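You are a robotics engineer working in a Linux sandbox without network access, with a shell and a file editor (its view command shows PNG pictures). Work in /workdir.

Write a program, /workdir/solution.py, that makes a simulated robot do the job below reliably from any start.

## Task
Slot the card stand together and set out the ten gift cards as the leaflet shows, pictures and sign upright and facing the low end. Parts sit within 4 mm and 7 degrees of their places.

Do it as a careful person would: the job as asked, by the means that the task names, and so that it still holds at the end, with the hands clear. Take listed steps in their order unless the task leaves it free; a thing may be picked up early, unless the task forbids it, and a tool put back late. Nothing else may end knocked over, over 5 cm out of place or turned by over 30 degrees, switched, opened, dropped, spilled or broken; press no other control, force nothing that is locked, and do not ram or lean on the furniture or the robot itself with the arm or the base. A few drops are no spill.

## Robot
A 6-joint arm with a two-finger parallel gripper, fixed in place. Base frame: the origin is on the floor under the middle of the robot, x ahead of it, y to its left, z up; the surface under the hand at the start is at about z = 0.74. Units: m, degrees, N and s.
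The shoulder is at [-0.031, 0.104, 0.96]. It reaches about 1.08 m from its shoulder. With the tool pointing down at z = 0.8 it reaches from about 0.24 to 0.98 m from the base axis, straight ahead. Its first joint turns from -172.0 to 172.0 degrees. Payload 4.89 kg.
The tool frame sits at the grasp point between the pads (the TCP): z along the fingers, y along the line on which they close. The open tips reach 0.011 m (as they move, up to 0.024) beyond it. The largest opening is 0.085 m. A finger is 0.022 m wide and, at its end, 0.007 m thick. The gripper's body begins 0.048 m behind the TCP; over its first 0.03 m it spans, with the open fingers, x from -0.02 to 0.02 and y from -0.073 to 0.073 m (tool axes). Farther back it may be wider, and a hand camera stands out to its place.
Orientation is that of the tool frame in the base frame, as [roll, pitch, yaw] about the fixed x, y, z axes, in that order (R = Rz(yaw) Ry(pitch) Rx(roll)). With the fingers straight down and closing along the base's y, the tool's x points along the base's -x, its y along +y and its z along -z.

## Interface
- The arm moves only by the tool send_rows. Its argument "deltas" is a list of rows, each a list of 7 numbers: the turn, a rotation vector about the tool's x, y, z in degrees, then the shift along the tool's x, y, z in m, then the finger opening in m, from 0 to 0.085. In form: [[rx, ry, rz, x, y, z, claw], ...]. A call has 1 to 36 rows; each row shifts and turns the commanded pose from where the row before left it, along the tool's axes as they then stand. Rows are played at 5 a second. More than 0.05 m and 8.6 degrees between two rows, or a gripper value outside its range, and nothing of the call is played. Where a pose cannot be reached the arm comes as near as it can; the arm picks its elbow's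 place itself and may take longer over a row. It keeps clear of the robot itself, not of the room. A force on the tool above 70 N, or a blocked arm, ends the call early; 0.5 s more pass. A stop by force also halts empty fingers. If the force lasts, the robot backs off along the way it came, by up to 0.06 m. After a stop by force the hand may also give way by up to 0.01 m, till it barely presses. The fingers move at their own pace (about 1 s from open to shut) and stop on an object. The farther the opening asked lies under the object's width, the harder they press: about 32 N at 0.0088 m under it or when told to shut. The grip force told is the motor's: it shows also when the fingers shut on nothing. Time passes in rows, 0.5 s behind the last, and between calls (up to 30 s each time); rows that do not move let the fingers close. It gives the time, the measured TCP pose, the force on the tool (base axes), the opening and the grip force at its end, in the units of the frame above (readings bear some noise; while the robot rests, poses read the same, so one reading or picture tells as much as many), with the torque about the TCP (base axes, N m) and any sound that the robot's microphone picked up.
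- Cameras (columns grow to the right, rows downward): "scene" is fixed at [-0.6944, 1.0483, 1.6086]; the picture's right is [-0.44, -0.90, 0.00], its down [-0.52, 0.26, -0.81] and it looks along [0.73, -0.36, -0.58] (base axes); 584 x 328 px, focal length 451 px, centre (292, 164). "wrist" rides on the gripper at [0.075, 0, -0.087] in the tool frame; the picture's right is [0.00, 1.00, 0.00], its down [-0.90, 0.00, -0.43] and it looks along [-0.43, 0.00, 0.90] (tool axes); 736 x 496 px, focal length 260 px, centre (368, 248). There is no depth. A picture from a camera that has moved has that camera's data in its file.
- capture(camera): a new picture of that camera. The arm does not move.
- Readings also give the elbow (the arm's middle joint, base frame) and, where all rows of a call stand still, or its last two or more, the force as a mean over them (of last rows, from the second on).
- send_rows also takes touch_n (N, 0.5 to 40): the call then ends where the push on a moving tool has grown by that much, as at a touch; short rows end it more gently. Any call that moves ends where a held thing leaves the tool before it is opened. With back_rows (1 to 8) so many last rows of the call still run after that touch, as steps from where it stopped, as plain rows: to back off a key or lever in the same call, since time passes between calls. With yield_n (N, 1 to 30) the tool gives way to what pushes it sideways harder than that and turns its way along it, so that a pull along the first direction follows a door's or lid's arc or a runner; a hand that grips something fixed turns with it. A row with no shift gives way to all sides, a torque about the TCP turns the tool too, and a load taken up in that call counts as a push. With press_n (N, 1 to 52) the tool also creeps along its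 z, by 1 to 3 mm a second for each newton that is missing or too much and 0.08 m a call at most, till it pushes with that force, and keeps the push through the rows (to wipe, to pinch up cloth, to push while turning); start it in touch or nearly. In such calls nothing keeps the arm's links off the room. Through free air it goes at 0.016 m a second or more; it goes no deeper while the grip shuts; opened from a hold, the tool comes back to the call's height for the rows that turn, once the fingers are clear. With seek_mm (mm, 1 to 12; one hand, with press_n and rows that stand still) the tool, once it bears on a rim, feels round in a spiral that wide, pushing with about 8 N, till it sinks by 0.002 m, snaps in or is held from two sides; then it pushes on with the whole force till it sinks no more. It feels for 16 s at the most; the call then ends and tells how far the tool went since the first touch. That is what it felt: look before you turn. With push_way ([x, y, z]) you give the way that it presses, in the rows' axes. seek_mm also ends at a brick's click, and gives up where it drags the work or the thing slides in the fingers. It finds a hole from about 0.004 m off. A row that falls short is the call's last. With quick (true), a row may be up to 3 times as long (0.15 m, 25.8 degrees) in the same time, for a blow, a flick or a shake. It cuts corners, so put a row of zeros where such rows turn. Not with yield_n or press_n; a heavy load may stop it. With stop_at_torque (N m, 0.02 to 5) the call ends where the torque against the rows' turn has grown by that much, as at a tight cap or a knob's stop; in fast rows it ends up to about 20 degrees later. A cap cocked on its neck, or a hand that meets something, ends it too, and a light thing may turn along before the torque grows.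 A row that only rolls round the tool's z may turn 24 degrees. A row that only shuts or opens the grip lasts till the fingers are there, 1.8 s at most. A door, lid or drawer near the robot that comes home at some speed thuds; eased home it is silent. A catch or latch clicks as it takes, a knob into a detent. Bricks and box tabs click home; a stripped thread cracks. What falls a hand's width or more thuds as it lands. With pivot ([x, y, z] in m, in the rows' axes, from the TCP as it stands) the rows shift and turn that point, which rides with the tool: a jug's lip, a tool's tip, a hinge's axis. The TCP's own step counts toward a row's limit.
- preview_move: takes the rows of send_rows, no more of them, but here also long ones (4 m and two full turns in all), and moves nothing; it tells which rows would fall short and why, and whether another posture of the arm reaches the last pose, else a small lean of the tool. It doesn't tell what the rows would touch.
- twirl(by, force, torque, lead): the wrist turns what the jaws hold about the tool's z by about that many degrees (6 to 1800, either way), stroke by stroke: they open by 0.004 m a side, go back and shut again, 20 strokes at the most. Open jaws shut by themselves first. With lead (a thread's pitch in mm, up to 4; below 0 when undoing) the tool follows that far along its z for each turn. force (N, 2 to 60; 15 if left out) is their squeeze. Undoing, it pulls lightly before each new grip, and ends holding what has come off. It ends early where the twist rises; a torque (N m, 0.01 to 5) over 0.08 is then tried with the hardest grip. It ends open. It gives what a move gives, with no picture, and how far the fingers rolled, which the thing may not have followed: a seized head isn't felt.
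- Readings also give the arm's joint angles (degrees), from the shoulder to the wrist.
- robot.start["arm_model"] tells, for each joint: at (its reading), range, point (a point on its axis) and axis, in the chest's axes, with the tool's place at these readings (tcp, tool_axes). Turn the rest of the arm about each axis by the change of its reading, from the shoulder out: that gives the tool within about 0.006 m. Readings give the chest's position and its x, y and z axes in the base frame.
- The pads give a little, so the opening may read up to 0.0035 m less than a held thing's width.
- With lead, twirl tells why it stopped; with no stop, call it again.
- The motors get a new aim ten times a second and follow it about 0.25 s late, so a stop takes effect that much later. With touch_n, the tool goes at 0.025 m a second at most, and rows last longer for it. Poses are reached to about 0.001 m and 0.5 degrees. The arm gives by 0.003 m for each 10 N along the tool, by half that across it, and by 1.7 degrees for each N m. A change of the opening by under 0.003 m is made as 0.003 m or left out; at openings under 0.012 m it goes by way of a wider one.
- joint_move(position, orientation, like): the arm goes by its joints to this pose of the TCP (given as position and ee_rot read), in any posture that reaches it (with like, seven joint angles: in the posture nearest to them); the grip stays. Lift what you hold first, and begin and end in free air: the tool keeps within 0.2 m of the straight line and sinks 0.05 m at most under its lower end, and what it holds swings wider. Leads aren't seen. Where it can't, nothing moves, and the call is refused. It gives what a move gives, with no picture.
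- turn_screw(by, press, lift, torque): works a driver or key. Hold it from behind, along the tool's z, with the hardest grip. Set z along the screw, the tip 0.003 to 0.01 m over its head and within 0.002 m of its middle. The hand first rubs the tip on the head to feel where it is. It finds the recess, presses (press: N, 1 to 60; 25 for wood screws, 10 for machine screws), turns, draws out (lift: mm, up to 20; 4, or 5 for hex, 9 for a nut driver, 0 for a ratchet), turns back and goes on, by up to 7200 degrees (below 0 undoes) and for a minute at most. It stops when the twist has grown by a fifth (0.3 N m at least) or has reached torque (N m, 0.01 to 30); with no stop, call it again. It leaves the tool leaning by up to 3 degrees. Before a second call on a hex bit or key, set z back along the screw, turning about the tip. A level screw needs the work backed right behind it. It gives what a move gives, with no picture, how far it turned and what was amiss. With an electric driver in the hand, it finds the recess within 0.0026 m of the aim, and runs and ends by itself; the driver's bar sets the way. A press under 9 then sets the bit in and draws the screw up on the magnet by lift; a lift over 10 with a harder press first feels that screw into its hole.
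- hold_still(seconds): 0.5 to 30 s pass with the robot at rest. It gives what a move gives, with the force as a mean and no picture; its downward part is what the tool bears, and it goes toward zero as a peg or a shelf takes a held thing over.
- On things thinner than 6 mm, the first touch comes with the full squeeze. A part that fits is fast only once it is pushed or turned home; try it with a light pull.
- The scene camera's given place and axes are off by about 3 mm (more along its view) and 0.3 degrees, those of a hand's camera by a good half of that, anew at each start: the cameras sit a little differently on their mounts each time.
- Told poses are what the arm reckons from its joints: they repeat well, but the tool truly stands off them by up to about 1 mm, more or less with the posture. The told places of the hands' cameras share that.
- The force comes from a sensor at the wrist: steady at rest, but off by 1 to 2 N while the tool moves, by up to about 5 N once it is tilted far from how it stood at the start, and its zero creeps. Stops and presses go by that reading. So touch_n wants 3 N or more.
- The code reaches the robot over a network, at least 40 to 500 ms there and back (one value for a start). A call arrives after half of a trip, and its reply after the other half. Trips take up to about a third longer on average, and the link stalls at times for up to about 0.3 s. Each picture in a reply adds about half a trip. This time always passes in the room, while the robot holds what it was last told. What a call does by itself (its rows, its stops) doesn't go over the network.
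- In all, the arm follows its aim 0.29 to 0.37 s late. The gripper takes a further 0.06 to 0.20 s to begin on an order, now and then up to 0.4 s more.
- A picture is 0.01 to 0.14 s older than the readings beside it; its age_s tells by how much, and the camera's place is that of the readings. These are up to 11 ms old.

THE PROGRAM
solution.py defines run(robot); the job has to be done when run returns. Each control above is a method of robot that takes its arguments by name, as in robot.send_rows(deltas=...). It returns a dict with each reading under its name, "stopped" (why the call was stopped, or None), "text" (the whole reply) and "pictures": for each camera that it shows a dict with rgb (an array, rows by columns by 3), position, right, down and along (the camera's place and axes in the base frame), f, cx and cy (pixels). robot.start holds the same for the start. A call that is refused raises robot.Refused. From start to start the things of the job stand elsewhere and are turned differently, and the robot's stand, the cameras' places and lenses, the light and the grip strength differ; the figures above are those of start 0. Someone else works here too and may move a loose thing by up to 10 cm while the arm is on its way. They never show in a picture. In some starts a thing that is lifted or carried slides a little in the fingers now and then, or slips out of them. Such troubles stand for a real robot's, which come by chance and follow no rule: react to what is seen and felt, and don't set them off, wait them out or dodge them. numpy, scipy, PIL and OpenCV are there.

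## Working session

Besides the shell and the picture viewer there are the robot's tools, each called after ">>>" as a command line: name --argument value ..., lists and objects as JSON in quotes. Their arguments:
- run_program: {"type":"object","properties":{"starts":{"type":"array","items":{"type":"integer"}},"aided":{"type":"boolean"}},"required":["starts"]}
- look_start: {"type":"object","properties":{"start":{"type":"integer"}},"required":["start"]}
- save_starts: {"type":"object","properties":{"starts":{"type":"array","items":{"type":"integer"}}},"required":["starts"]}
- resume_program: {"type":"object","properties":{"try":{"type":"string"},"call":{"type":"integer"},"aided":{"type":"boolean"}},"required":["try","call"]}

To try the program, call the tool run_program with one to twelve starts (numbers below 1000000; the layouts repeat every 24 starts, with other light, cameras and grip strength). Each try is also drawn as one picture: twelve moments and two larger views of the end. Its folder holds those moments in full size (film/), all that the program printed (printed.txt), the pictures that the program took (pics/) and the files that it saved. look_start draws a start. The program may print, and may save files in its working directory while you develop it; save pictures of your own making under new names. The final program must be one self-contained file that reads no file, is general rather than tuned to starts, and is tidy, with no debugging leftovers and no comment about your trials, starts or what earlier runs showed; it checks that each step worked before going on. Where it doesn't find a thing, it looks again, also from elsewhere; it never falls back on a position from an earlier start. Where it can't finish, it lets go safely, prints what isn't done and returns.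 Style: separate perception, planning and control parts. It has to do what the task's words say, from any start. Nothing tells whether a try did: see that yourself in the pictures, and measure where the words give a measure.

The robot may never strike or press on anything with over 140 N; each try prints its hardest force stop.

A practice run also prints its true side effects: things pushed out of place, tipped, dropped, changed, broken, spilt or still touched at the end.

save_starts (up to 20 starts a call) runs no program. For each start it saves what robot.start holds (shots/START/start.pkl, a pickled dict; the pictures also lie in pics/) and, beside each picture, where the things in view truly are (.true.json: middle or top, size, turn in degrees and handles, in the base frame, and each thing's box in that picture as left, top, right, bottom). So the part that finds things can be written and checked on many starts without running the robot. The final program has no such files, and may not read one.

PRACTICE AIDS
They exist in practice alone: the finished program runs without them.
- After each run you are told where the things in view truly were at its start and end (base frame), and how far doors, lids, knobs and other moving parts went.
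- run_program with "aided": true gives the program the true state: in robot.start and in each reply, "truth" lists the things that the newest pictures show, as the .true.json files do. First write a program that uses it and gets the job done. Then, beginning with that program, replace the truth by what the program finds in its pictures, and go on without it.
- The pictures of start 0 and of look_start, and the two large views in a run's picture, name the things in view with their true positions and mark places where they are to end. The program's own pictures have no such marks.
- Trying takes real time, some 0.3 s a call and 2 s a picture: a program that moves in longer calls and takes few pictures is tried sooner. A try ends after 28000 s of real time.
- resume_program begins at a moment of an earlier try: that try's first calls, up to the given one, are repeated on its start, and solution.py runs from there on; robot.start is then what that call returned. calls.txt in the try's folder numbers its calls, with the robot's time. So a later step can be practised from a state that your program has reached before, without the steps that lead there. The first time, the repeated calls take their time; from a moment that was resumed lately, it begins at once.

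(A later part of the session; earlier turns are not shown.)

```bash
cd /workdir; cat src/m4_planning.py
```

```text
# ======================================================================================
# Planning: reach and paths
# ======================================================================================

HOVER = 35.0        # how far the fingers come in along their length
MARGINS = (1.5, 0.3)    # that the hand keeps from all else, if it can and at the least
STEEPEST = 76.0     # the hand's largest angle from the vertical
RISE = np.outer([6, 12, 20, 30, 42, 56, 72, 90, 110, 130, 150], Z)


class Setback(Exception):
    """A step did not go as planned."""


class Dropped(Setback):
    """The part in the hand has slipped out."""


class Kinematics:
    """The arm's joints, from the model that the robot tells at the start."""

    LINK_RADIUS = 58.0

    def __init__(self, start):
        model, chest = start["arm_model"], np.array(start["chest position"]) * 1000
        used = [i for i, axis in enumerate(model["axis"]) if np.any(axis)]
        self.at, self.range = np.array(model["at"])[used], np.array(model["range"])[used]
        self.axes = [np.array(model["axis"][i]) / np.linalg.norm(model["axis"][i]) for i in used]
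        self.points = np.array(model["point"])[used] * 1000 + chest
        axes = Rotation.from_euler("xyz", start["ee_rot"], degrees=True).as_matrix()
        self.tool = pose_of(axes, np.array(model["tcp"]) * 1000 + chest)

    def azimuth(self, tool):
        """About what the first joint reads at this pose of the tool."""
        x, y, _ = apply(tool, (0, 0, -240)) - self.points[0]
        return np.degrees(np.arctan2(y, x)) - 10

    def rough_roll(self, tool):
        return wrap(self.azimuth(tool) + 180 - heading(tool @ FINGERS_DOWN))

    def roll(self, tool):
        """What the last joint reads at this pose of the tool; exactly so where it is near its end."""
        rough = self.rough_roll(tool)
        posture = self.posture(tool) if abs(rough) > 140 else None
        return rough if posture is None else posture[0][5]

    def posture(self, target):
        """The joints' angles and places with the tool at the target and the elbow up, or None."""
        angles = np.array([self.azimuth(target), 30, 80, 110, 90, self.rough_roll(target)])
        for _ in range(25):
            pose, axes, points = np.eye(4), [], []
            for axis, point, angle in zip(self.axes, self.points, angles - self.at):
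                axes.append(pose[:3, :3] @ axis)
                points.append(apply(pose, point))
                pose = pose @ about(point, turn(axis, angle))
            pose = pose @ self.tool
            lever = 300.0
            spin = Rotation.from_matrix(target[:3, :3] @ pose[:3, :3].T).as_rotvec()
            error = np.r_[target[:3, 3] - pose[:3, 3], spin * lever]
            if np.linalg.norm(error) < 0.5:
                return np.r_[angles[:5], wrap(angles[5])], np.array(points)
            jacobian = np.hstack([np.cross(axes, pose[:3, 3] - np.array(points)), np.array(axes) * lever]).T
            step = np.degrees(np.linalg.solve(jacobian.T @ jacobian + 100 * np.eye(6), jacobian.T @ error))
            angles = angles + step * min(1.0, 20 / np.abs(step).max())
        return None

    def line(self, start, end, step, angle):
        """Poses along a straight line; the hand leans over directly, and rolls the way round that its joint allows."""
        axis = np.cross(start[:3, 2], end[:3, 2])
        lean = np.degrees(np.arctan2(np.linalg.norm(axis), start[:3, 2] @ end[:3, 2]))
        axis /= np.linalg.norm(axis) + 1e-12
        allowed = self.roll(end) - self.roll(start) - wrap(self.azimuth(end) - self.azimuth(start))
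        roll = allowed + wrap(heading(inverse(start) @ turn(axis, -lean) @ end) - allowed)
        travel = end[:3, 3] - start[:3, 3]
        count = max(1, int(np.ceil(max(np.linalg.norm(travel) / step, np.hypot(lean, roll) / angle) - 1e-6)))
        return [pose_of((turn(axis, lean * s) @ start @ turn(Z, roll * s))[:3, :3], start[:3, 3] + travel * s)
                for s in np.arange(1, count + 1) / count]


class Room:
    """The known things around the robot, and what they leave free for the arm and the hand."""

    CELL, EXTENT, HEADROOM = 4.0, 900.0, 12.0

    def __init__(self, kinematics, kit, solids, suspected):
        self.kinematics, self.kit, self.into_kit = kinematics, kit, inverse(kit)
        self.solids, self.suspected = solids, suspected     # paths also avoid where lost parts may be
        self.blocks = Blocks(solids)

    def fits(self, tools, opening, margin):
        """Whether the hand is clear of all else, for each of its poses."""
        return self.blocks.gaps(hand_blocks(opening), tools).min(1) > margin

    def reaches(self, tool, bend=19.0):
        """Whether the arm gets there with a bent elbow, no joint near its end and its links clear."""
        posture = self.kinematics.posture(tool)
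        if posture is None:
            return False
        (angles, joints), limits, radius = posture, self.kinematics.range, self.kinematics.LINK_RADIUS
        links = np.concatenate([np.linspace(a, b, 4) for a, b in zip(joints[2:], joints[3:])])
        return (angles[2] > bend and 22 < angles[4] < 158
                and np.all(angles > limits[:, 0] + 8) and np.all(angles < limits[:, 1] - 8)
                and apply(self.into_kit, links)[:, 0].max() < WALL_X - radius
                and self.blocks.distances(links).min() > radius + 8)

    def works_at(self, tool):
        """Whether the arm gets there, and from there back along the fingers and well up."""
        return self.reaches(tool) and self.reaches(raised(tool @ shift(z=-HOVER), 65), bend=11)

    def leads_to(self, tool, opening, margin):
        """Whether the hand is clear on its way from above, and in along its fingers."""
        inward = [tool @ shift(z=-HOVER * share) for share in (0, 0.2, 0.5, 1)]
        return self.fits([*inward, *shifted(inward[-1], RISE[1::2])], opening, margin).all()

    def admits(self, shape, poses, start):
        """For each pose, whether the shape gets no deeper into anything than a touch, or than it is at the start."""
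        gaps = self.blocks.gaps(shape.blocks, [start, *poses])
        return (gaps[1:] > np.minimum(gaps[0], 0) - 1.0).all(1)

    def takes(self, shape, pose, margin):
        """Whether the shape can be lowered to just over the pose, with a margin all round."""
        return self.blocks.gaps(shape.blocks, shifted(raised(pose, margin), RISE)).min() > margin

    def way_out(self, shape, pose, grasp):
        """A shift that takes a held part to where it can rise freely, or None."""
        tool = pose @ grasp.tool

        def free(shifts):
            return self.admits(shape, shifted(pose, shifts), pose) & self.fits(shifted(tool, shifts), grasp.width, -0.3)

        along = [axis for axis in (*pose[:3, [2, 0]].T, *-pose[:3, [2, 0]].T) if axis[2] > -0.05]
        level = [(self.kit @ turn(Z, angle))[:3, 0] + 0.1 * Z for angle in range(0, 360, 45)]
        for direction in (pose[:3, 2] if slant(pose[:3, 2]) < 9 else Z, Z, -tool[:3, 2], *along, *level):
            shifts = np.outer(np.arange(6, 110, 6), direction)
            for way in shifts[np.logical_and.accumulate(free(shifts))][2::3]:
                if free(way + RISE).all():
                    return way
        return None

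    def cells(self, points):
        return np.clip((points[:, :2] + self.EXTENT) / self.CELL, 0, 2 * self.EXTENT / self.CELL - 1).astype(np.int32)

    def skyline(self):
        """The height of the tallest thing near each place."""
        heights = np.full((int(2 * self.EXTENT / self.CELL),) * 2, TABLE_Z, np.float32)
        blocks = [block for pose, boxes, _ in [*self.solids, *self.suspected]
                  for block in apply(self.into_kit @ pose, corners_of(boxes))]
        for corners in sorted(blocks, key=lambda c: c[:, 2].max()):
            cv2.fillConvexPoly(heights, cv2.convexHull(self.cells(corners)), float(corners[:, 2].max()))
        return cv2.dilate(heights, np.ones((5, 5)))

    def lift(self, tool, points):
        """How far the tool must rise for the points that ride on it to be clear."""
        points = apply(self.into_kit @ tool, points)
        column, row = self.cells(points).T
        return max(0.0, (self.skyline[row, column] + self.HEADROOM - points[:, 2]).max())

    def route(self, stops, points):
        """A way from over the first stop to over the last that stays low, but clears everything."""
        line = [stops[0], *(pose for a, b in zip(stops, stops[1:]) for pose in self.kinematics.line(a, b, 10.0, 2.5))]
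        levels, index = np.array([pose[2, 3] for pose in line]), np.arange(len(line))
        lifts = np.array([self.lift(pose, points) for pose in line])
        apart = np.abs(index[:, None] - index)
        needed = np.where(lifts > 0, levels + lifts, -np.inf) - 8.0 * np.maximum(apart - 2, 0)
        return [raised(pose, max(0.0, lift)) for pose, lift in zip(line, needed.max(1) - levels)]

    def viewpoints(self, place):
        """Poses of the hand from which its camera sees a place in the kit's frame from all sides."""
        for facing in (-90, 180, 90, 0, -135, -45, 135, 45):
            tools = (hand_pose(self.kit, *place, facing, tilt) @ shift(30, 0, -distance)
                     for distance in (150, 185, 220, 260) for tilt in (-20, -8))
            yield from itertools.islice((tool for tool in tools if self.lift(tool, hand_points(85.0)) == 0
                                         and self.reaches(tool, bend=14)), 1)


# The tool's pose in a part's frame; and how much wider the part is if the fingers catch it by its corners.
Grasp = collections.namedtuple("Grasp", "tool width slack", defaults=(0.0,))


def grasp_at(x, z, width, facing=0.0, lean=0.0, frame=np.eye(4)):
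    """The grasp with the finger tips at (x, z) of a frame on the part, closing along its y.

    facing 0 puts the camera toward +x, 180 toward -x; lean tips the hand toward +x.
    """
    tips = frame @ shift(x, 0, z) @ turn(Y, lean) @ turn(Z, facing) @ FINGERS_DOWN
    return Grasp(tips @ shift(z=-tip_reach(width)), width)


def pinches_across(sections, depths, leans, rolls):
    """Grasps across a lying part, the surest first.

    A section is (frame, width, height), with x along the part and z up.  The finger tips reach a depth
    under its upper edges; the hand leans along the part and rolls round it.
    """
    ranked = []
    for (frame, width, height), depth, lean, roll in itertools.product(sections, depths, leans, rolls):
        sine, cosine = abs(np.sin(np.radians(roll))), np.cos(np.radians(roll))
        tips = (height * cosine - width * sine) / 2 - depth + FINGER_WIDTH / 2 * abs(np.sin(np.radians(lean)))
        risk = abs(lean) / 25 + abs(roll) / 15 - 4 * depth / max(depths)
        for facing in (0, 180):
            grasp = grasp_at(0, tips, width, facing, lean, frame @ turn(X, roll))
            ranked.append((risk, grasp._replace(slack=height * sine)))
    return [grasp for _, grasp in sorted(ranked, key=lambda entry: entry[0])]


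def sections_of(frames, width, height):
    """The sections at these frames, with either of the two faces up that lie along z."""
    return [(frame @ turn(X, angle), width, height) for frame in frames for angle in (0, 180)]


def hand_pose(frame, x, y, z, facing=-90.0, tilt=0.0):
    """The hand over a place; a tilt above zero turns the fingers toward the camera's side."""
    return frame @ shift(x, y, z) @ turn(Z, facing) @ FINGERS_DOWN @ turn(Y, tilt)


# ======================================================================================
# Planning: how each kind of part is handled
# ======================================================================================

def spiral(pitch_x, pitch_y, count, stretch=1.0):
    """Offsets around a place, the nearest first; they spread that much farther along x."""
    cells = sorted(itertools.product(range(-8, 9), repeat=2), key=lambda c: np.hypot(c[0] / stretch, c[1]))
    return [(i * pitch_x, j * pitch_y) for i, j in cells[:count]]


PLATE_PINCH = (5.0, 3.7, 2.7), (0, 10, -10, 25, -25), (0, 7, -7, 15, -15)     # depths, leans and rolls


class Part:
    """A piece of the kit.  Its origin lies where it is set in."""

    colours = WOOD              # by which it is known, the main one first
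    printed = False             # whether its front and its top are told by a print
    certain = 0.76              # the merit of a sighting that ends a search
    turns = (0,)                # turns about z after which it looks the same
    play = (0.7, 0.5, 0.3, 1.0, 0.3, 0.4)       # how freely it stands in a slot
    wobbles, reaches = [np.eye(4)], (3, 2, 2)
    aside = 80.0                # how far beside the grasp it is looked at, so that its face shows
    gaps = (12.0, 9.0, 5.0, 3.0)    # room left beside it for each finger, the most first
    release = 4.0               # how far each finger backs off to let go
    sag = 20.0                  # how much lower it may hang after a slide in the fingers
    drift = 20.0                # and how far aside, if the hand's camera can see that
    rim = holder_rim = TAB_DEPTH    # height over its seat, and over a holder, at which it begins to go in
    tilt = 0.0                  # it goes in with its top leaning toward the low end by this much
    setback = 0.0               # and first comes down this far behind its seat
    press, squaring = 4.0, 4.0  # newtons with which it is pushed home, and flat onto the rim
    home = 1.5                  # it can't be blocked at less than this over its seat
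    offsets = spiral(0.8, 0.7, 33, 2.5)         # where to try when it does not go in
    holders = ()                # where on the tray it can be stood
    stands = ()                 # the turns about y at which it stands on an edge
    rests = ()                  # where it can be laid down, as x, y, z and the turn about z
    pinches = ()                # grasps by which it can be taken off a bare top

    def __init__(self, name, shape, pose, bearers=(), place=None):
        self.name, self.shape, self.pose, self.bearers, self.place = name, shape, pose, bearers, place
        self.outline, self.face = shape, None       # by which it is found, and its print as first seen
        self.done, self.oriented, self.tries, self.failures = False, True, 0, []
        self.last_seen, self.suspected = None, []   # once lost: where to look, and poses that it may have

    def solid(self):
        return Solid(self.pose, self.shape.boxes, self.colours)

    def obstacle(self):
        return self.solid()

    def distance(self, shape, pose):
        """How far a shape at a pose is from it, seen from above."""
        own, other = apply(self.pose, self.shape.skin[::3]), apply(pose, shape.skin[::3])
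        return np.linalg.norm(own[:, None, :2] - other[:, :2], axis=2).min()

    def seat(self):
        bearer = self.bearers[0].pose
        return shift(*apply(bearer, self.place[:3, 3])) @ turn(Z, heading(bearer @ self.place))
< truncated lines 275-441 >
..._new(part, tool) and room.fits(tool, grasp.width, 0.2):
        for opening in (min(grasp.width + 2 * gap, 85.0) for gap in part.gaps):
            if room.leads_to(tool, opening, margin):
                way = room.way_out(part.shape, start, grasp) if room.works_at(tool) else None
                return None if way is None else Pick(start, tool, opening, grasp, [way])
    return None


def can_release(room, part, tool, grasp, margin):
    return (slant(-tool[:3, 2]) < STEEPEST and room.fits(shifted(tool, [0 * Z, *RISE[:5]]), grasp.width, margin).all()
            and room.leads_to(tool, grasp.width + 2 * part.release, margin) and room.works_at(tool))


def holder_for(room, part, grasp, holders):
    """The first of the holders into which the part can be set by this grasp, or None."""
    return next((holder for holder in holders
                 if can_release(room, part, part.entering(holder) @ grasp.tool, grasp, 2.0)), None)


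def plan_transfer(room, part, start, seat, margin):
    """The first pick after which the part can be set into the seat."""
    for grasp in part.grasps():
        if can_release(room, part, part.entering(seat, y=part.setback / 2) @ grasp.tool, grasp, margin):
            for angle in part.turns:
                pick = plan_pick(room, part, start @ turn(Z, angle), grasp, margin)
                if pick:
                    return pick
    return None


def plan_move(room, part, start, stopovers):
    """The pick that takes the part to its seat, or to a stopover where the grasp can be changed; and that stopover."""
    for margin in MARGINS:
        pick = plan_transfer(room, part, start, part.seat(), margin)
        if pick:
            return pick, None
        for stopover in stopovers:
            pick = plan_transfer(room, part, start, stopover, margin)
            if pick and plan_transfer(room, part, stopover, part.seat(), margin + 1):
                return pick, stopover
    return None


# ======================================================================================
# Planning: getting hold of a part that has fallen
# ======================================================================================

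# Where on the tray a plate can be stood on its edge between loose fingers.
STANDING_PLACES = ((250, -60, MAT_Z), (230, 20, MAT_Z), (0, 0, 0), (0, -124, MAT_Z), (-88, -124, MAT_Z),
                   (190, -130, MAT_Z), (-164, -120, MAT_Z))
LOOSE = 12.0        # the opening in which it stands then

# How the fingers can get round a plate's edge: their angle to the plate, their depth, and their gap to it.
BITES = ((0, 26, 7), (0, 15, 4), (0, 10, 2.5), (15, 18, 4), (15, 11, 2.5), (30, 14, 3), (30, 9, 2),
         (38, 11, 2.5), (38, 7.5, 1.5), (46, 10, 2.5), (46, 6.5, 1.5), (54, 6, 1.5), (0, 6, 2.5), (15, 6, 2))

# A plate on its edge: its pose, and the grasps through which the loose fingers swing.
Stand = collections.namedtuple("Stand", "pose swing")


def lean_of(grasp):
    """From which direction in a plate's plane the hand comes: 0 from its top, 90 from its +x."""
    return np.degrees(np.arctan2(-grasp.tool[0, 2], -grasp.tool[2, 2]))


def facing_of(grasp):
    return 0 if grasp.tool[1, 1] < 0 else 180


def deep_grasp(shape, lean, facing):
    """A plate's grasp from a direction, as near its middle as the fingers are long."""
    x, _, z = apply(turn(Y, -lean), shape.skin - shape.middle).T
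    tips = shape.middle + turn(Y, lean)[:3, 2] * max(0.0, z[np.abs(x) < 30].max() - 42)
    return grasp_at(tips[0], tips[2], shape.thickness, facing, lean)


def plan_stand(room, part, angle, grasp, lean, near):
    """Where, near a pose, to stand the held plate, turned by angle about its y, and swing the hand on to the lean."""
    shape, first = part.shape, lean_of(grasp)
    swing = [deep_grasp(shape, step, facing_of(grasp)) for step in np.linspace(first, first + wrap(lean - first), 7)]
    turned = turn(Y, angle) @ shift(*-shape.middle)
    turned = raised(turned, -apply(turned, shape.skin)[:, 2].min())
    places = sorted(STANDING_PLACES, key=lambda place: np.linalg.norm(apply(room.kit, place) - near[:3, 3]))
    for place, yaw in itertools.product(places, (0, 180, 90, -90)):
        pose = room.kit @ shift(*place) @ turn(Z, yaw) @ turned
        tools = [pose @ step.tool for step in (grasp, *swing[::3])]
        if (room.takes(shape, pose, 7.0)
                and room.fits([raised(tool, up) for tool in tools for up in (0, 30)], LOOSE, 5).all()
                and all(room.works_at(tool) and abs(room.kinematics.roll(tool)) < 150 for tool in tools)):
            return Stand(pose, swing)
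    return None


def plan_righting(room, part, grasp, holders):
    """The stands that turn a held plate upright, a quarter turn at a time, and the holder that then takes it."""
    holder = holder_for(room, part, deep_grasp(part.shape, 0.0, facing_of(grasp)), holders)

    def stands_from(held, left):
        for angle in sorted(part.stands, key=abs):
            if abs(wrap(lean_of(held) + angle)) < 61 and abs(angle) <= left:
                onward = [0.0] if angle == 0 else [-angle + way * step for step in (45, 35, 55) for way in (1, -1)
                                                   if abs(wrap(angle - way * 90)) < abs(angle)]
                for lean in onward:
                    stand = plan_stand(room, part, angle, held, lean, holder)
                    rest = [] if angle == 0 else stand and stands_from(stand.swing[-1], abs(angle) - 90)
                    if stand and rest is not None:
                        return [stand, *rest]
        return None

    stands = stands_from(grasp, 180) if holder is not None else None
    return stands and (stands, holder)


@functools.lru_cache(maxsize=None)
def edge_picks(shape):
    """Picks of a plate by its faces at any edge, in its own frame, the surest first.

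    Where there is little room beside the plate, the hand comes at an angle to it: one finger gets
    behind the edge, and the plate then swings into line.
    """
    low, high = shape.skin.min(0), shape.skin.max(0)
    grid = np.array(list(itertools.product(np.arange(low[0] + 0.5, high[0]), [0.0], np.arange(low[2] + 0.5, high[2]))))
    grid, picks = grid[shape.blocks.distances(grid).min(1) == 0], []
    for lean in range(-180, 180, 45):
        x, _, z = apply(turn(Y, -lean), grid).T
        for across in np.arange(-12, 13) * 7.0 + x[z.argmax()] * (lean % 90 > 0):
            band = np.abs(x - across) < 11
            edge = z[band].max(initial=-np.inf) + 0.5
            for angle, depth, gap in BITES:
                area = (band & (z > edge - depth)).sum()
                if area > max(6 * depth, 70) and (angle <= 30 or shape is CARD):
                    span = depth * np.tan(np.radians(angle))
                    opening = round(span + shape.thickness / np.cos(np.radians(angle)) + 2 * gap, 1)
                    rim = turn(Y, lean) @ shift(across, 0, edge)
                    merit = np.sqrt(area) - angle / 8 - abs(lean) / 60 - abs(across - x.mean()) / 25
                    for face, facing in itertools.product((1, -1) if angle else (1,), (0, 180)):
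                        tipped = rim @ turn(X, -face * angle) @ shift(y=face * span / 2)
                        grasp = grasp_at(0, -depth - span / 4, shape.thickness, facing, 0, rim)
                        tool = grasp_at(0, -depth, opening, facing, 0, tipped).tool
                        picks.append((merit, Pick(np.eye(4), tool, opening, grasp)))
    return [pick for _, pick in sorted(picks, key=lambda entry: -entry[0])]


def plan_swing(room, part, pick):
    """The pick with the way by which the plate swings into line, about its far edge or nearer, and comes free."""
    shape, aligned = part.shape, pick.start @ pick.grasp.tool
    angle, pinch = difference(aligned, pick.tool)[3], apply(aligned, (0, 0, tip_reach(shape.thickness) - 4))
    extent = ((apply(pick.start, shape.skin) - pinch) @ aligned[:3, 2]).max()
    for share in (1.0, 0.5, 0.0) if abs(angle) > 1 else (0.0,):
        pivot = pinch + aligned[:3, 2] * extent * share
        swings = [about(pivot, turn(aligned[:3, 0], angle * step / 3)) for step in (1, 2, 3)]
        arc = [apply(swing, pinch) - pinch for swing in swings]
        if (room.admits(shape, [swing @ pick.start for swing in swings], pick.start).all()
                and room.fits(shifted(pick.tool, arc), pick.opening, 0.2).all()
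                and room.fits(shifted(pick.tool, [0 * Z, *arc]), shape.thickness, 0.2).all()):
            way = room.way_out(shape, shift(*arc[-1]) @ pick.tool @ inverse(pick.grasp.tool), pick.grasp)
            if way is None:
                return None
            flat_card = shape is CARD and abs(pick.start[2, 1]) > 0.6
            return pick._replace(way=[*arc[:3 * (share > 0)], arc[-1] + way], loosely=not flat_card)
    return None


def picks_by_an_edge(room, part, pose, margin):
    """Those picks by an edge that are open to the hand with the plate at this pose."""
    picks = edge_picks(part.shape)
    tools, openings = pose @ np.array([pick.tool for pick in picks]), np.array([pick.opening for pick in picks])
    open_to_hand = -tools[:, 2, 2] > np.cos(np.radians(STEEPEST))
    for opening in np.unique(openings[open_to_hand]):
        some = open_to_hand & (openings == opening)
        open_to_hand[some] = room.fits(tools[some], opening, margin)
    body, tried = Room(room.kinematics, room.kit, [Solid(pose, part.shape.boxes, ())], []), collections.Counter()
    for index in np.flatnonzero(open_to_hand):
        pick, attitude = picks[index]._replace(start=pose, tool=tools[index]), tools[index, :3, :3].round(2).tobytes()
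        if (tried[attitude] < 3 and is_new(part, pick.tool) and room.leads_to(pick.tool, pick.opening, margin)
                and body.leads_to(pick.tool, pick.opening, 0.3)):
            tried[attitude] += 1
            pick = room.works_at(pick.tool) and plan_swing(room, part, pick)
            if pick:
                yield pick


def plan_retrieval(room, part, pose, holders, margin):
    """How to take a fallen plate by an edge and stand it in a holder: the pick, the stands and the holder."""
    tried = set()
    for pick in picks_by_an_edge(room, part, pose, margin) if part.stands else ():
        side = round(lean_of(pick.grasp)), facing_of(pick.grasp)
        righting = side not in tried and plan_righting(room, part, pick.grasp, holders)
        tried.add(side)
        if righting:
            return pick, *righting
    return None


def plan_rest(room, part, grasp, holders, away_from=None):
    """A pose in which a pinched part can be laid down and then taken properly, or None."""
    attitude = FINGERS_DOWN @ inverse(grasp.tool)
    along = np.abs(attitude[0, :3]).argmax()
    attitude = turn(Y, np.degrees(np.arctan(attitude[2, along] / attitude[0, along]))) @ attitude
    for (x, y, z, yaw), half_turn in itertools.product(part.rests, (0, 180)):
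        rest, turned = room.kit @ shift(x, y, z) @ turn(Z, yaw), turn(Z, half_turn) @ attitude
        pose = part.resting(turned)
        if (pose is not None and room.takes(part.shape, rest @ pose, 4.0)
                and can_release(room, part, rest @ pose @ grasp.tool, grasp, 0.3)
                and (away_from is None or away_from.distance(part.shape, rest @ pose) > 50)
                and (not part.stands
                     or plan_retrieval(room, part, rest @ part.resting(squared(turned)), holders, 0.3))):
            return rest @ pose
    return None


def plan_laying(room, part, holders, margin, away_from=None):
    """How to pinch a fallen part and lay it where it can be taken properly: the pick, and its pose there."""
    tried = collections.Counter()
    for grasp in part.pinches:
        attitude = squared(grasp.tool)[:3, :3].tobytes()
        pick = tried[attitude] < 3 and plan_pick(room, part, part.pose, grasp, margin)
        if pick:
            tried[attitude] += 1
            pose = plan_rest(room, part, grasp, holders, away_from)
            if pose is not None and not part.lies_as(pose):
                return pick, pose
    return None


FINGERTIPS = 12.0       # the opening with which a plate is dragged
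CLEARING = np.array([250.0, -200.0, MAT_Z])     # open mat at its front edge, once the rails are in the stand


def come_to_rest(room, shape, pose):
    """The pose that a lying plate takes on what is under it; None if it would have to climb, tip or fall."""
    points, middle = apply(pose, shape.skin), apply(pose, shape.middle)
    drops, levers = room.blocks.drops(points), np.c_[np.ones(len(points)), (points - middle)[:, :2]]
    best = linprog([1, 0, 0], A_ub=-levers, b_ub=drops, bounds=[(-9, 9), (-0.3, 0.3), (-0.3, 0.3)]).x
    if best is None or drops.min() < -2.5 or np.any(np.abs(best) > (3.5, 0.09, 0.09)):
        return None
    rise, slope_x, slope_y = best
    return about(middle, twist([0, 0, rise, *np.degrees([slope_y, -slope_x]), 0])) @ pose


def slides(room, part):
    """The straight runs along which a lying plate can slide, each as its poses; they end well short of a fall."""
    for angle in np.arange(0, 360, 22.5):
        step, run = shift(*(room.kit @ turn(Z, angle))[:3, 0] * 5.0), [part.pose]
        while len(run) < 70 and (pose := come_to_rest(room, part.shape, step @ run[-1])) is not None:
            if not room.admits(part.shape, [raised(pose, 1.5)], part.pose)[0]:
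                break
            run.append(pose)
        yield run[:-2]


def presses(part):
    """Poses of the hand, in a lying plate's frame, with the finger tips on its upper face."""
    shape, up = part.shape, np.sign(part.pose[2, 1])
    face = shift(*shape.middle) @ shift(y=up * shape.thickness / 2) @ turn(X, -90 * up)
    tools = [grasp_at(0, FINGER_WIDTH / 2 * abs(np.sin(np.radians(lean))), FINGERTIPS, 0, lean).tool
             for lean in (0, 20, -20)]
    return [face @ shift(x, y) @ turn(Z, yaw) @ tool
            for x, y in ((0, 0), (14, 0), (-14, 0), (0, 14), (0, -14)) for tool in tools for yaw in range(0, 360, 45)]


def plan_drags(room, part, margin):
    """The ways to drag a lying plate, each as its pose at the end and the hand's poses, the shortest first."""
    if abs(part.pose[2, 1]) < 0.75:
        return []
    holds = [hold for hold in presses(part) if is_new(part, part.pose @ hold)
             and room.leads_to(part.pose @ hold, FINGERTIPS, margin) and room.works_at(part.pose @ hold)]
    drags = []
    for run in slides(room, part) if holds else ():
        if len(run) > 2:
            lengths = [np.logical_and.accumulate(room.fits(run @ hold, FINGERTIPS, margin)).sum() for hold in holds]
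            tools = run @ holds[np.argmax(lengths)]
            drags += [(run[end], tools[:end + 1]) for end in range(max(lengths) - 1, 1, -4)
                      if room.leads_to(tools[end], FINGERTIPS, margin) and room.reaches(tools[end])]
    return sorted(drags, key=lambda drag: len(drag[1]))
```

```bash
cd /workdir; cat src/m2_kit.py; cat dev/resume.py; cat dev/hooks.py; cat build.sh
```

```text
# ======================================================================================
# The kit: its parts, its tray and its leaflet
# ======================================================================================

class Shape:
    """A rigid body: boxes that fill it, and the edges by which it is recognised.

    An edge is (start, end, inward, contrast).  Inward points into the face that the edge bounds;
    contrast is 1 where that face is the brighter side, -1 where it is darker, 0 if either.
    Inside the box named printed its faces may show other colours than its own.
    """

    def __init__(self, boxes, edges, printed=np.zeros((2, 3)), tile=8.0):
        self.boxes, self.edges = np.array(boxes, float), list(edges)
        self.start, self.end, self.inward, self.contrast = (
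            np.array([edge[i] for edge in edges], float) for i in range(4))
        self.tiles, self.normals = tiles_of(self.boxes, tile)
        self.plain = ~((self.tiles > printed[0]) & (self.tiles < printed[1])).all(1)
        self.middle = np.average(self.tiles, axis=0, weights=np.linalg.norm(self.normals, axis=1))
        body = [Solid(np.eye(4), self.boxes, ())]
        self.blocks, self.skin = Blocks(body), skin(body, 6.0)
        self.thickness = np.ptp(self.skin[:, 1])

    def turned(self, axis, angle):
        """A turn about its middle."""
        return about(self.middle, turn(axis, angle))

    def flips(self):
        return [np.eye(4), *(self.turned(axis, 180) for axis in (X, Y, Z))]


def outline(corners, normal, contrast):
    """The edges of a face whose corners run anticlockwise about its normal."""
    corners = np.array(corners, float)
    return [(a, b, np.cross(normal, b - a) / np.linalg.norm(b - a), contrast)
            for a, b in zip(corners, np.roll(corners, -1, axis=0))]


def rectangle(x, y, z, length, width, contrast):
    corners = [(x + i * length / 2, y + j * width / 2, z) for i, j in ((-1, -1), (1, -1), (1, 1), (-1, 1))]
    return outline(corners, Z, contrast)


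def plate_edges(profile, thickness):
    """The edges of a plate that stands in the x-z plane."""
    front = np.array([(x, -thickness / 2, z) for x, z in profile])
    back = front + Y * thickness
    across = [(a, b, Z, 0) for a, b in zip(front, back)]
    return outline(front, -Y, 0) + outline(back[::-1], Y, 0) + across


def plain_plate(width, thickness, height, **options):
    profile = [(-width / 2, 0), (width / 2, 0), (width / 2, height), (-width / 2, height)]
    return Shape([box((-width / 2, width / 2), (-thickness / 2, thickness / 2), (0, height))],
                 plate_edges(profile, thickness), **options)


PLATE = 6.0                         # thickness of the sides and the sign
SIDE_X, SIDE_Y, SIGN_Y = 100.0, 11.0, -74.0     # the board's slots
SLACK = 0.6                         # between a wooden part and each wall of its slot
TAB_LENGTH, TAB_DEPTH = 90.0, 8.5
STEPS = ((-47.0, 18.0), (0.0, 60.0), (47.0, 102.0))     # middle and height of each step
NOTCH_WIDTH, NOTCH_DEPTH = 25.0, 6.0                    # in each step
RAIL_LENGTH, RAIL_WIDTH, RAIL_HEIGHT, RAIL_NOTCH = 286.0, 24.0, 20.0, 4.0
SLOT_PITCH, SLOT_LENGTH, SLOT_MOUTH, SLOT_DEPTH = 69.0, 66.0, 5.5, 13.0
SOCKET_X, SOCKET_WIDTH, SOCKET_DEPTH = 127.0, 8.8, 13.0
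CARD_WIDTH, CARD_THICKNESS, CARD_HEIGHT = 64.0, 2.0, 89.0
SIGN_LENGTH, SIGN_HEIGHT, SIGN_DEPTH = 160.0, 34.0, 9.0
STEM, WINGSPAN = 7.8, 43.0      # of a butterfly
MAT_Z, TABLE_Z = -12.0, -27.0
MAT_X, MAT_Y = (-393.0, 393.0), (-212.0, 94.0)
SURFACE_HEIGHT = 740.0              # the table's top in the base frame, roughly


def board_shape():
    edges = rectangle(0, 0, 0, 250, 172, 1) + rectangle(0, SIGN_Y, 0, 161.3, 7.2, -1)
    for x in (-SIDE_X, SIDE_X):
        edges += rectangle(x, SIDE_Y, 0, 7.1, 91.3, -1)
    return Shape([box((-125, 125), (-86, 86), (MAT_Z, 0))], edges, tile=20.0)


def side_shape():
    """Origin in the middle of the shoulder over the tab, x toward the high end."""
    ends, half = (-70.0, -23.3, 23.3, 70.0), PLATE / 2
    boxes = [box((-TAB_LENGTH / 2, TAB_LENGTH / 2), (-half, half), (-TAB_DEPTH, 1))]
    top = []
    for (middle, height), low, high in zip(STEPS, ends, ends[1:]):
        left, right, floor = middle - NOTCH_WIDTH / 2, middle + NOTCH_WIDTH / 2, height - NOTCH_DEPTH
        top += [(low, height), (left, height), (left, floor), (right, floor), (right, height), (high, height)]
        boxes += [box((low, ends[-1]), (-half, half), (0, floor)), box((low, left), (-half, half), (0, height)),
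                  box((right, ends[-1]), (-half, half), (0, height))]
    tab = TAB_LENGTH / 2
    bottom = [(ends[0], 0), (-tab, 0), (-tab, -TAB_DEPTH), (tab, -TAB_DEPTH), (tab, 0), (ends[-1], 0)]
    return Shape(boxes, plate_edges(bottom + top[::-1], PLATE))


def slot_places(count):
    return (np.arange(count) - (count - 1) / 2) * SLOT_PITCH


def rail_shape(slots, sockets):
    """Origin in the middle of the top face, x along the rail."""
    edges = rectangle(0, 0, 0, RAIL_LENGTH, RAIL_WIDTH, 1)
    for x in slot_places(slots):
        edges += rectangle(x, 0, 0, SLOT_LENGTH, SLOT_MOUTH, -1)
    for x in (-SOCKET_X, SOCKET_X) if sockets else ():
        edges += rectangle(x, 0, 0, SOCKET_WIDTH, SOCKET_WIDTH, -1)
    half_length, half_width = RAIL_LENGTH / 2, RAIL_WIDTH / 2
    return Shape([box((-half_length, half_length), (-half_width, half_width), (-RAIL_HEIGHT, 0))], edges, tile=12.0)


def topper_shape():
    """Origin under the stem, the wings along x."""
    wing = [(4, 56.5), (7, 53.7), (10.5, 52.8), (14.5, 54.5), (17.2, 59), (17.4, 64), (15.7, 69), (20.3, 77.5),
            (21.7, 82.5), (20, 87), (16.5, 88.5), (10, 85.8), (5, 80.5), (1.5, 75)]
    stem, wings = (plate_edges(profile + [(-x, z) for x, z in profile[::-1]], thickness) for profile, thickness in (
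        ([(2.7, 0), (STEM / 2, 3), (STEM / 2, 64.5)], STEM), (wing, PLATE)))
    square, thin = (-STEM / 2, STEM / 2), (-PLATE / 2, PLATE / 2)
    boxes = [box(square, square, (0, 64.5)), box((-15.5, 15.5), thin, (56.5, 75))]
    boxes += [box((8 * side, 19.5 * side), thin, (76, 84)) for side in (-1, 1)]
    return Shape(boxes, stem + [edge for edge in wings[:-2 * len(wing)] if edge[0][0] * edge[1][0] > 0], tile=5.0)


BOARD, SIDE, TOPPER = board_shape(), side_shape(), topper_shape()
CARD = plain_plate(CARD_WIDTH, CARD_THICKNESS, CARD_HEIGHT, printed=box((-26, 26), (-2, 2), (8, 82)))
BLANK_SIGN = plain_plate(SIGN_LENGTH, PLATE, SIGN_HEIGHT)
# The sign is measured by its white label, which outshines the top edge next to it.
SIGN = Shape(BLANK_SIGN.boxes, [
    *outline([(x, -PLATE / 2, z) for x, z in ((-75, 11.5), (75, 11.5), (75, 31.5), (-75, 31.5))], -Y, 1),
    *(edge for edge in BLANK_SIGN.edges if not all(end[1] < 0 < end[2] for end in edge[:2]))])
RAIL_HOLES = {"socket rail": (3, True), "four slot rail": (4, False), "three slot rail": (3, False)}
RAILS = {name: rail_shape(*holes) for name, holes in RAIL_HOLES.items()}
BLANK_RAIL = Shape(RAILS["socket rail"].boxes, [
    (a - Z * RAIL_HEIGHT, b - Z * RAIL_HEIGHT, *rest)
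    for a, b, *rest in plain_plate(RAIL_LENGTH, RAIL_WIDTH, RAIL_HEIGHT).edges], tile=12.0)

# The tray's holders, as the poses of the parts that stand in them.
SIDE_HOLDERS = (shift(-88, -164.5, 0), shift(88, -164.5, 0) @ turn(Z, 180))
HOLDER_DEPTH = 9.0
CARD_HOLDERS = tuple(shift(x, -183 + 62 * row, -HOLDER_DEPTH) for x in (-235, -335) for row in range(5))
TOPPER_HOLDERS = (shift(368.6, 11, -HOLDER_DEPTH), shift(368.6, 72, -HOLDER_DEPTH))
SIGN_HOLDER = shift(370, -121.7, -HOLDER_DEPTH) @ turn(Z, -90)
# Where a part can be laid down, as x, y, z and the turn about z.
ON_SIDE_HOLDERS = tuple((x, -167, 0, yaw) for yaw in (0, 90) for x in (-88, 88))
ON_CARD_HOLDERS = tuple((x, -165, 4, 90) for x in (-215, -285))
ON_MAT = tuple((x, -60, MAT_Z, yaw) for yaw in (90, -90) for x in (255, 200, 311))

# Colours by their hue: the logarithms of red over green and of blue over green.
HUES = {"blue": (-0.31, 0.24), "green": (-0.21, -0.30), "red": (0.75, -0.12), "orange": (0.44, -0.61),
        "teal": (-0.64, -0.04), "purple": (0.22, 0.38), "pink": (0.29, 0.08), "yellow": (0.12, -0.70),
        "white": (0.02, -0.02), "black": (0.05, -0.04), "mat": (-0.18, -0.02), "wood": (0.12, -0.25),
        "brown": (0.34, -0.42)}
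ANY, WOOD, PRINT = tuple(HUES), ("wood",), ("white", "pink", "wood")
BACKGROUND = ("white", "wood", "brown", "mat")
BOARD_COLOUR = np.array([0.98, 0.85, 0.665])

FIXTURES = (
    ([box(MAT_X, MAT_Y, (TABLE_Z, MAT_Z))], ("mat",)),
    ([box((MAT_X[0] - 6, MAT_X[1] + 6), (MAT_Y[0] - 6, MAT_Y[1] + 6), (TABLE_Z, MAT_Z - 0.01))], ("wood", "brown")),
    ([box((-135, 135), (-20, 20), (MAT_Z, -2)), box((-20, 20), (-96, 96), (MAT_Z, -2))], ("red", "pink")),
    ([box((358, 382), (-210, -32), (MAT_Z, 0))]
     + [box((x - 54, x + 54), (-177, -152), (MAT_Z, 0)) for x in (-88, 88)]
     + [box((-375, -195), (y - 10, y + 10), (MAT_Z, 4)) for y in range(-183, 66, 62)]
     + [box((356, 381), (y - 12.5, y + 12.5), (MAT_Z, 4)) for y in (11, 72)], WOOD),
    ([box((-520, 440), (-243, 115), (-60, TABLE_Z))], ("white",)),
    ([box((-900, 600), (-250, 500), (-60, TABLE_Z - 0.01))], BACKGROUND),
    # The room of the leaflet, which leans behind the tray.
    ([box((-320, 320), (y, y + 30), (TABLE_Z, TABLE_Z + 1.1 * (y - 100))) for y in range(130, 400, 30)], ()))
GROUND = np.array([FIXTURES[0][0][0], FIXTURES[5][0][0]])
WALL_X = 590.0


def is_over_table(places):
    x, y = places[..., 0], places[..., 1]
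    return (x > -560) & (x < 460) & (y > -260) & (y < 230)


def fixtures(kit):
    return [Solid(kit, np.array(boxes), colours) for boxes, colours in FIXTURES]


# The leaflet's steps 3 to 8: the rails from the top step down, and their cards from left to right.
LEAFLET = (("socket rail", ("red", "black", "white")),
           ("four slot rail", ("blue", "purple", "orange", "teal")),
           ("three slot rail", ("pink", "green", "yellow")))
CARD_COLOURS = [colour for _, colours in LEAFLET for colour in colours]


# ======================================================================================
# The gripper
# ======================================================================================

FINGERS_DOWN, FINGER_WIDTH = turn(X, 180), 22.0
CAMERA = Solid(np.eye(4), box((38, 100), (-22, 22), (-125, -75))[None], ())


def tip_reach(opening):
    """How far the finger tips stand beyond the TCP."""
    return np.sqrt(57.5 ** 2 - (opening / 2 - 5.5) ** 2) - 33.3


def link(start, end, half_width, radius):
    """A bar of the finger linkage between two joints (y, z)."""
    run = np.subtract(end, start)
    pose = shift(0, *start) @ turn(X, np.degrees(np.arctan2(run[1], run[0])))
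    return pose, box((-half_width, half_width), (-radius, np.linalg.norm(run) + radius), (-radius, radius))[None]


def gripper_solids(tool, opening):
    face, tip = opening / 2, tip_reach(opening)
    swing = np.arcsin((face - 5.5) / 57.5)
    elbow = (30.6 + 31.7 * np.cos(0.58 - swing), -83.5 + 31.7 * np.sin(0.58 - swing))
    finger = [(np.eye(4), np.array([box((-11, 11), (face, face + 7.5), (tip - 38, tip)),
                                    box((-8, 8), (face, face + 14), (tip - 48, tip - 6))])),
              link((face + 7.5, tip - 44), (13, -77), 19.5, 6.5),
              link((face + 25.5, tip - 51), elbow, 14, 5.5), link(elbow, (30, -83), 8, 8)]
    body = np.array([box((-20, 20), (-24, 24), (-70, -48)), box((-38, 38), (-42, 42), (-240, -66))])
    fingers = [Solid(tool @ turn(Z, angle) @ pose, boxes, ANY) for angle in (0, 180) for pose, boxes in finger]
    return [*fingers, Solid(tool, body, ANY)]


@functools.lru_cache(maxsize=None)
def hand_blocks(opening):
    """The gripper and its camera, in the tool's frame."""
    return Blocks([*gripper_solids(np.eye(4), opening), CAMERA])


@functools.lru_cache(maxsize=None)
def hand_points(opening):
    return skin([*gripper_solids(np.eye(4), opening), CAMERA], 7.0)


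"""resume.py RUN CALL: builds a solution that goes on from that checkpoint"""
import sys,glob,pickle,base64,subprocess
n=sys.argv[1]; D=glob.glob('/workdir/runs/%03d_%s'%(int(n.split('.')[0]),'start'+n.split('.')[1] if '.' in n else '*'))[0]; L=pickle.load(open(D+'/log.pkl','rb'))
print(D,list(L['checkpoints']))
open('/workdir/dev/resume_state.py','w').write('\nRESUME = %r\n'%base64.b64encode(pickle.dumps(L['checkpoints'][int(sys.argv[2])])))
subprocess.run('./build.sh src/m6_job.py dev/hooks.py dev/resume_state.py '+' '.join(sys.argv[3:]),shell=True,cwd='/workdir')


# ---- development hooks (not part of the final program) ----
import pickle as _pk, time as _time, base64 as _b64
np.set_printoptions(precision=2, suppress=True, linewidth=200)
_LOG = {'views': [], 'fits': [], 'calls': [], 'checkpoints': {}, 'truths': []}
_BASE = [0]
CAP = 800
_OUT = open('notes.txt', 'w')
def note(*a): print(*a, file=_OUT, flush=True)
_print = print
def print(*a, **k):
    _print(*a, **k)
    if not k: _print('PRINT', *a, file=_OUT, flush=True)
def _shape_name(shape):
    for k, v in list(globals().items()):
        if v is shape: return k
    for k, v in RAILS.items():
        if v is shape: return k
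    return '?'
_view_init = View.__init__
def _vi(self, picture, *a, **k):
    _view_init(self, picture, *a, **k)
    self.index = len(_LOG['views']); self.call = ncall(); self.truth = _LOG.get('truth'); _LOG['views'].append(self)
    cv2.imwrite(f'v{self.index:03d}.png', self.rgb[..., ::-1])
View.__init__ = _vi
_fit_shape = fit_shape
def fit_shape(views, shape, guess, spread, solids=(), *a, **k):
    f = _fit_shape(views, shape, guess, spread, solids, *a, **k)
    if len(views) > 2: return f
    _LOG['fits'].append(dict(views=[v.index for v in views], shape=_shape_name(shape), guess=guess, spread=spread, solids=[tuple(s) for s in solids], k=k, pose=f.pose, support=f.support))
    note(f"      fit#{len(_LOG['fits'])-1} {_shape_name(shape)} v{[v.index for v in views]} d={difference(guess, f.pose)} sup={f.support:.2f} share={f.share:.2f}")
    return f
class _Spy:
    def __init__(s, r): s.r = r; s.start = r.start; s.Refused = r.Refused
    def __getattr__(s, name):
        def call(**k):
            if len(_LOG['calls']) > CAP: raise SystemExit('call cap')
            out = getattr(s.r, name)(**k)
            _LOG['calls'].append((name, k, {a: b for a, b in out.items() if a not in ('pictures', 'truth')}))
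            heard = [l for l in out.get('text', '').split('\n') if 'sound' in l or 'heard' in l]
            if (out.get('stopped') and 'as was asked' not in out['stopped']) or heard: note('   CALL', ncall(), 'stopped:', out.get('stopped'), heard)
            if out.get('truth'): _LOG['truth'] = out['truth']
            return out
        return call
def ncall(): return _BASE[0] + len(_LOG['calls'])
def _truths(b, part):
    t = _LOG.get('truth') or []
    key = {'side': 'side', 'card': part.name.split()[0], 'butterfly': 'butterfly'}.get(part.name.split()[-1], part.name)
    return [t for t in (t['things'] if isinstance(t, dict) else t) if key in t['name']]
def note_truth(b, part):
    bx = part.shape.boxes; mid = apply(part.pose, (bx[:, 0].min(0) + bx[:, 1].max(0)) / 2)
    for t in sorted(_truths(b, part), key=lambda t: np.linalg.norm(np.array(t['centre']) * 1000 - mid))[:1]:
        d = part.pose[:3, :3].T @ (np.array(t['centre']) * 1000 - mid)
        note('      truth-belief', d, 'yaw', round(float(wrap(t['yaw'] - heading(part.pose))), 1), 'tilt', t['tilt'], 'believed', round(float(slant(part.pose[:3, 2])), 1))
def note_found(b, part, views, solids, place, fit, share, guesses=None):
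    _LOG.setdefault('found', []).append(dict(name=part.name, colours=part.colours, shape=_shape_name(part.outline), views=[v.index for v in views], solids=[tuple(s) for s in solids], kit=b.kit, place=place, pose=fit.pose, face=part.face, suspected=list(part.suspected), truth=_truths(b, part)))
    note(f"   FOUND#{len(_LOG['found'])-1}", part.name, 'v', views[0].index, 'call', ncall(), 'mid', b.place_of(fit.pose, part.shape.middle).round(), 'normal slant %.0f' % slant(fit.pose[:3, 1]), 'edges %.2f evidence %.2f' % (fit.share, share),
         'TRUE', [(apply(inverse(b.kit), np.array(t['centre']) * 1000).round().tolist(), t['tilt']) for t in _truths(b, part)])
def note_slide(views, shape, grip, reach, at, strength):
    _LOG.setdefault('slides', []).append(dict(views=[v.index for v in views], shape=_shape_name(shape), grip=grip, reach=reach, true=_LOG.get('true_grip')))
    note(f"   SLIDE#{len(_LOG['slides'])-1} v{views[0].index}", at, strength, 'injected', None if _LOG.get('true_grip') is None else difference(grip, _LOG['true_grip']))
def checkpoint(b):
    plain = lambda o: {k: v for k, v in o.__dict__.items() if k not in ('robot', 'kinematics', 'shape', 'outline', 'bearers', 'place')}
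    _LOG['checkpoints'][ncall()] = dict(kit=b.kit, arm=plain(b.arm), kin=b.arm.kinematics.__dict__, board=b.board.pose, parts=[plain(p) for p in b.parts], call=ncall())
    _LOG['checkpoints'][ncall()] = _pk.loads(_pk.dumps(_LOG['checkpoints'][ncall()]))
def make_builder(robot):
    if not globals().get('RESUME'): return Builder(robot)
    c = _pk.loads(_b64.b64decode(RESUME)); _BASE[0] = c['call']
    b = Builder.__new__(Builder); b.arm = Arm.__new__(Arm); b.arm.__dict__.update(c['arm']); b.arm.robot = robot
    b.arm.kinematics = Kinematics.__new__(Kinematics); b.arm.kinematics.__dict__.update(c['kin'])
    b.kit = c['kit']; b.board = Part('base', BOARD, c['board']); b.board.done = True; b.held = b.grip = None; b.list_parts()
    for p, d in zip(b.parts, c['parts']): p.__dict__.update(d)
    b.take_stock = lambda: None
    return b
_run = run
def run(robot):
    t0 = _time.time()
    try: _run(_Spy(robot))
    except SystemExit as e: print('CAPPED')
    finally:
        _LOG['views'] = [{k: v for k, v in view.__dict__.items() if k in ('camera', 'focal', 'centre', 'tool', 'opening', 'index', 'call', 'truth', 'white')} for view in _LOG['views']]
        _pk.dump(_LOG, open('log.pkl', 'wb'))
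        print('calls', ncall(), 'views', len(_LOG['views']), 'real', round(_time.time() - t0))
#!/bin/bash
# usage: build.sh [tail files...]
cd /workdir; cat src/m[1-5]*.py > dev/core.py; cat dev/core.py "$@" > solution.py; python3 -m py_compile solution.py
```

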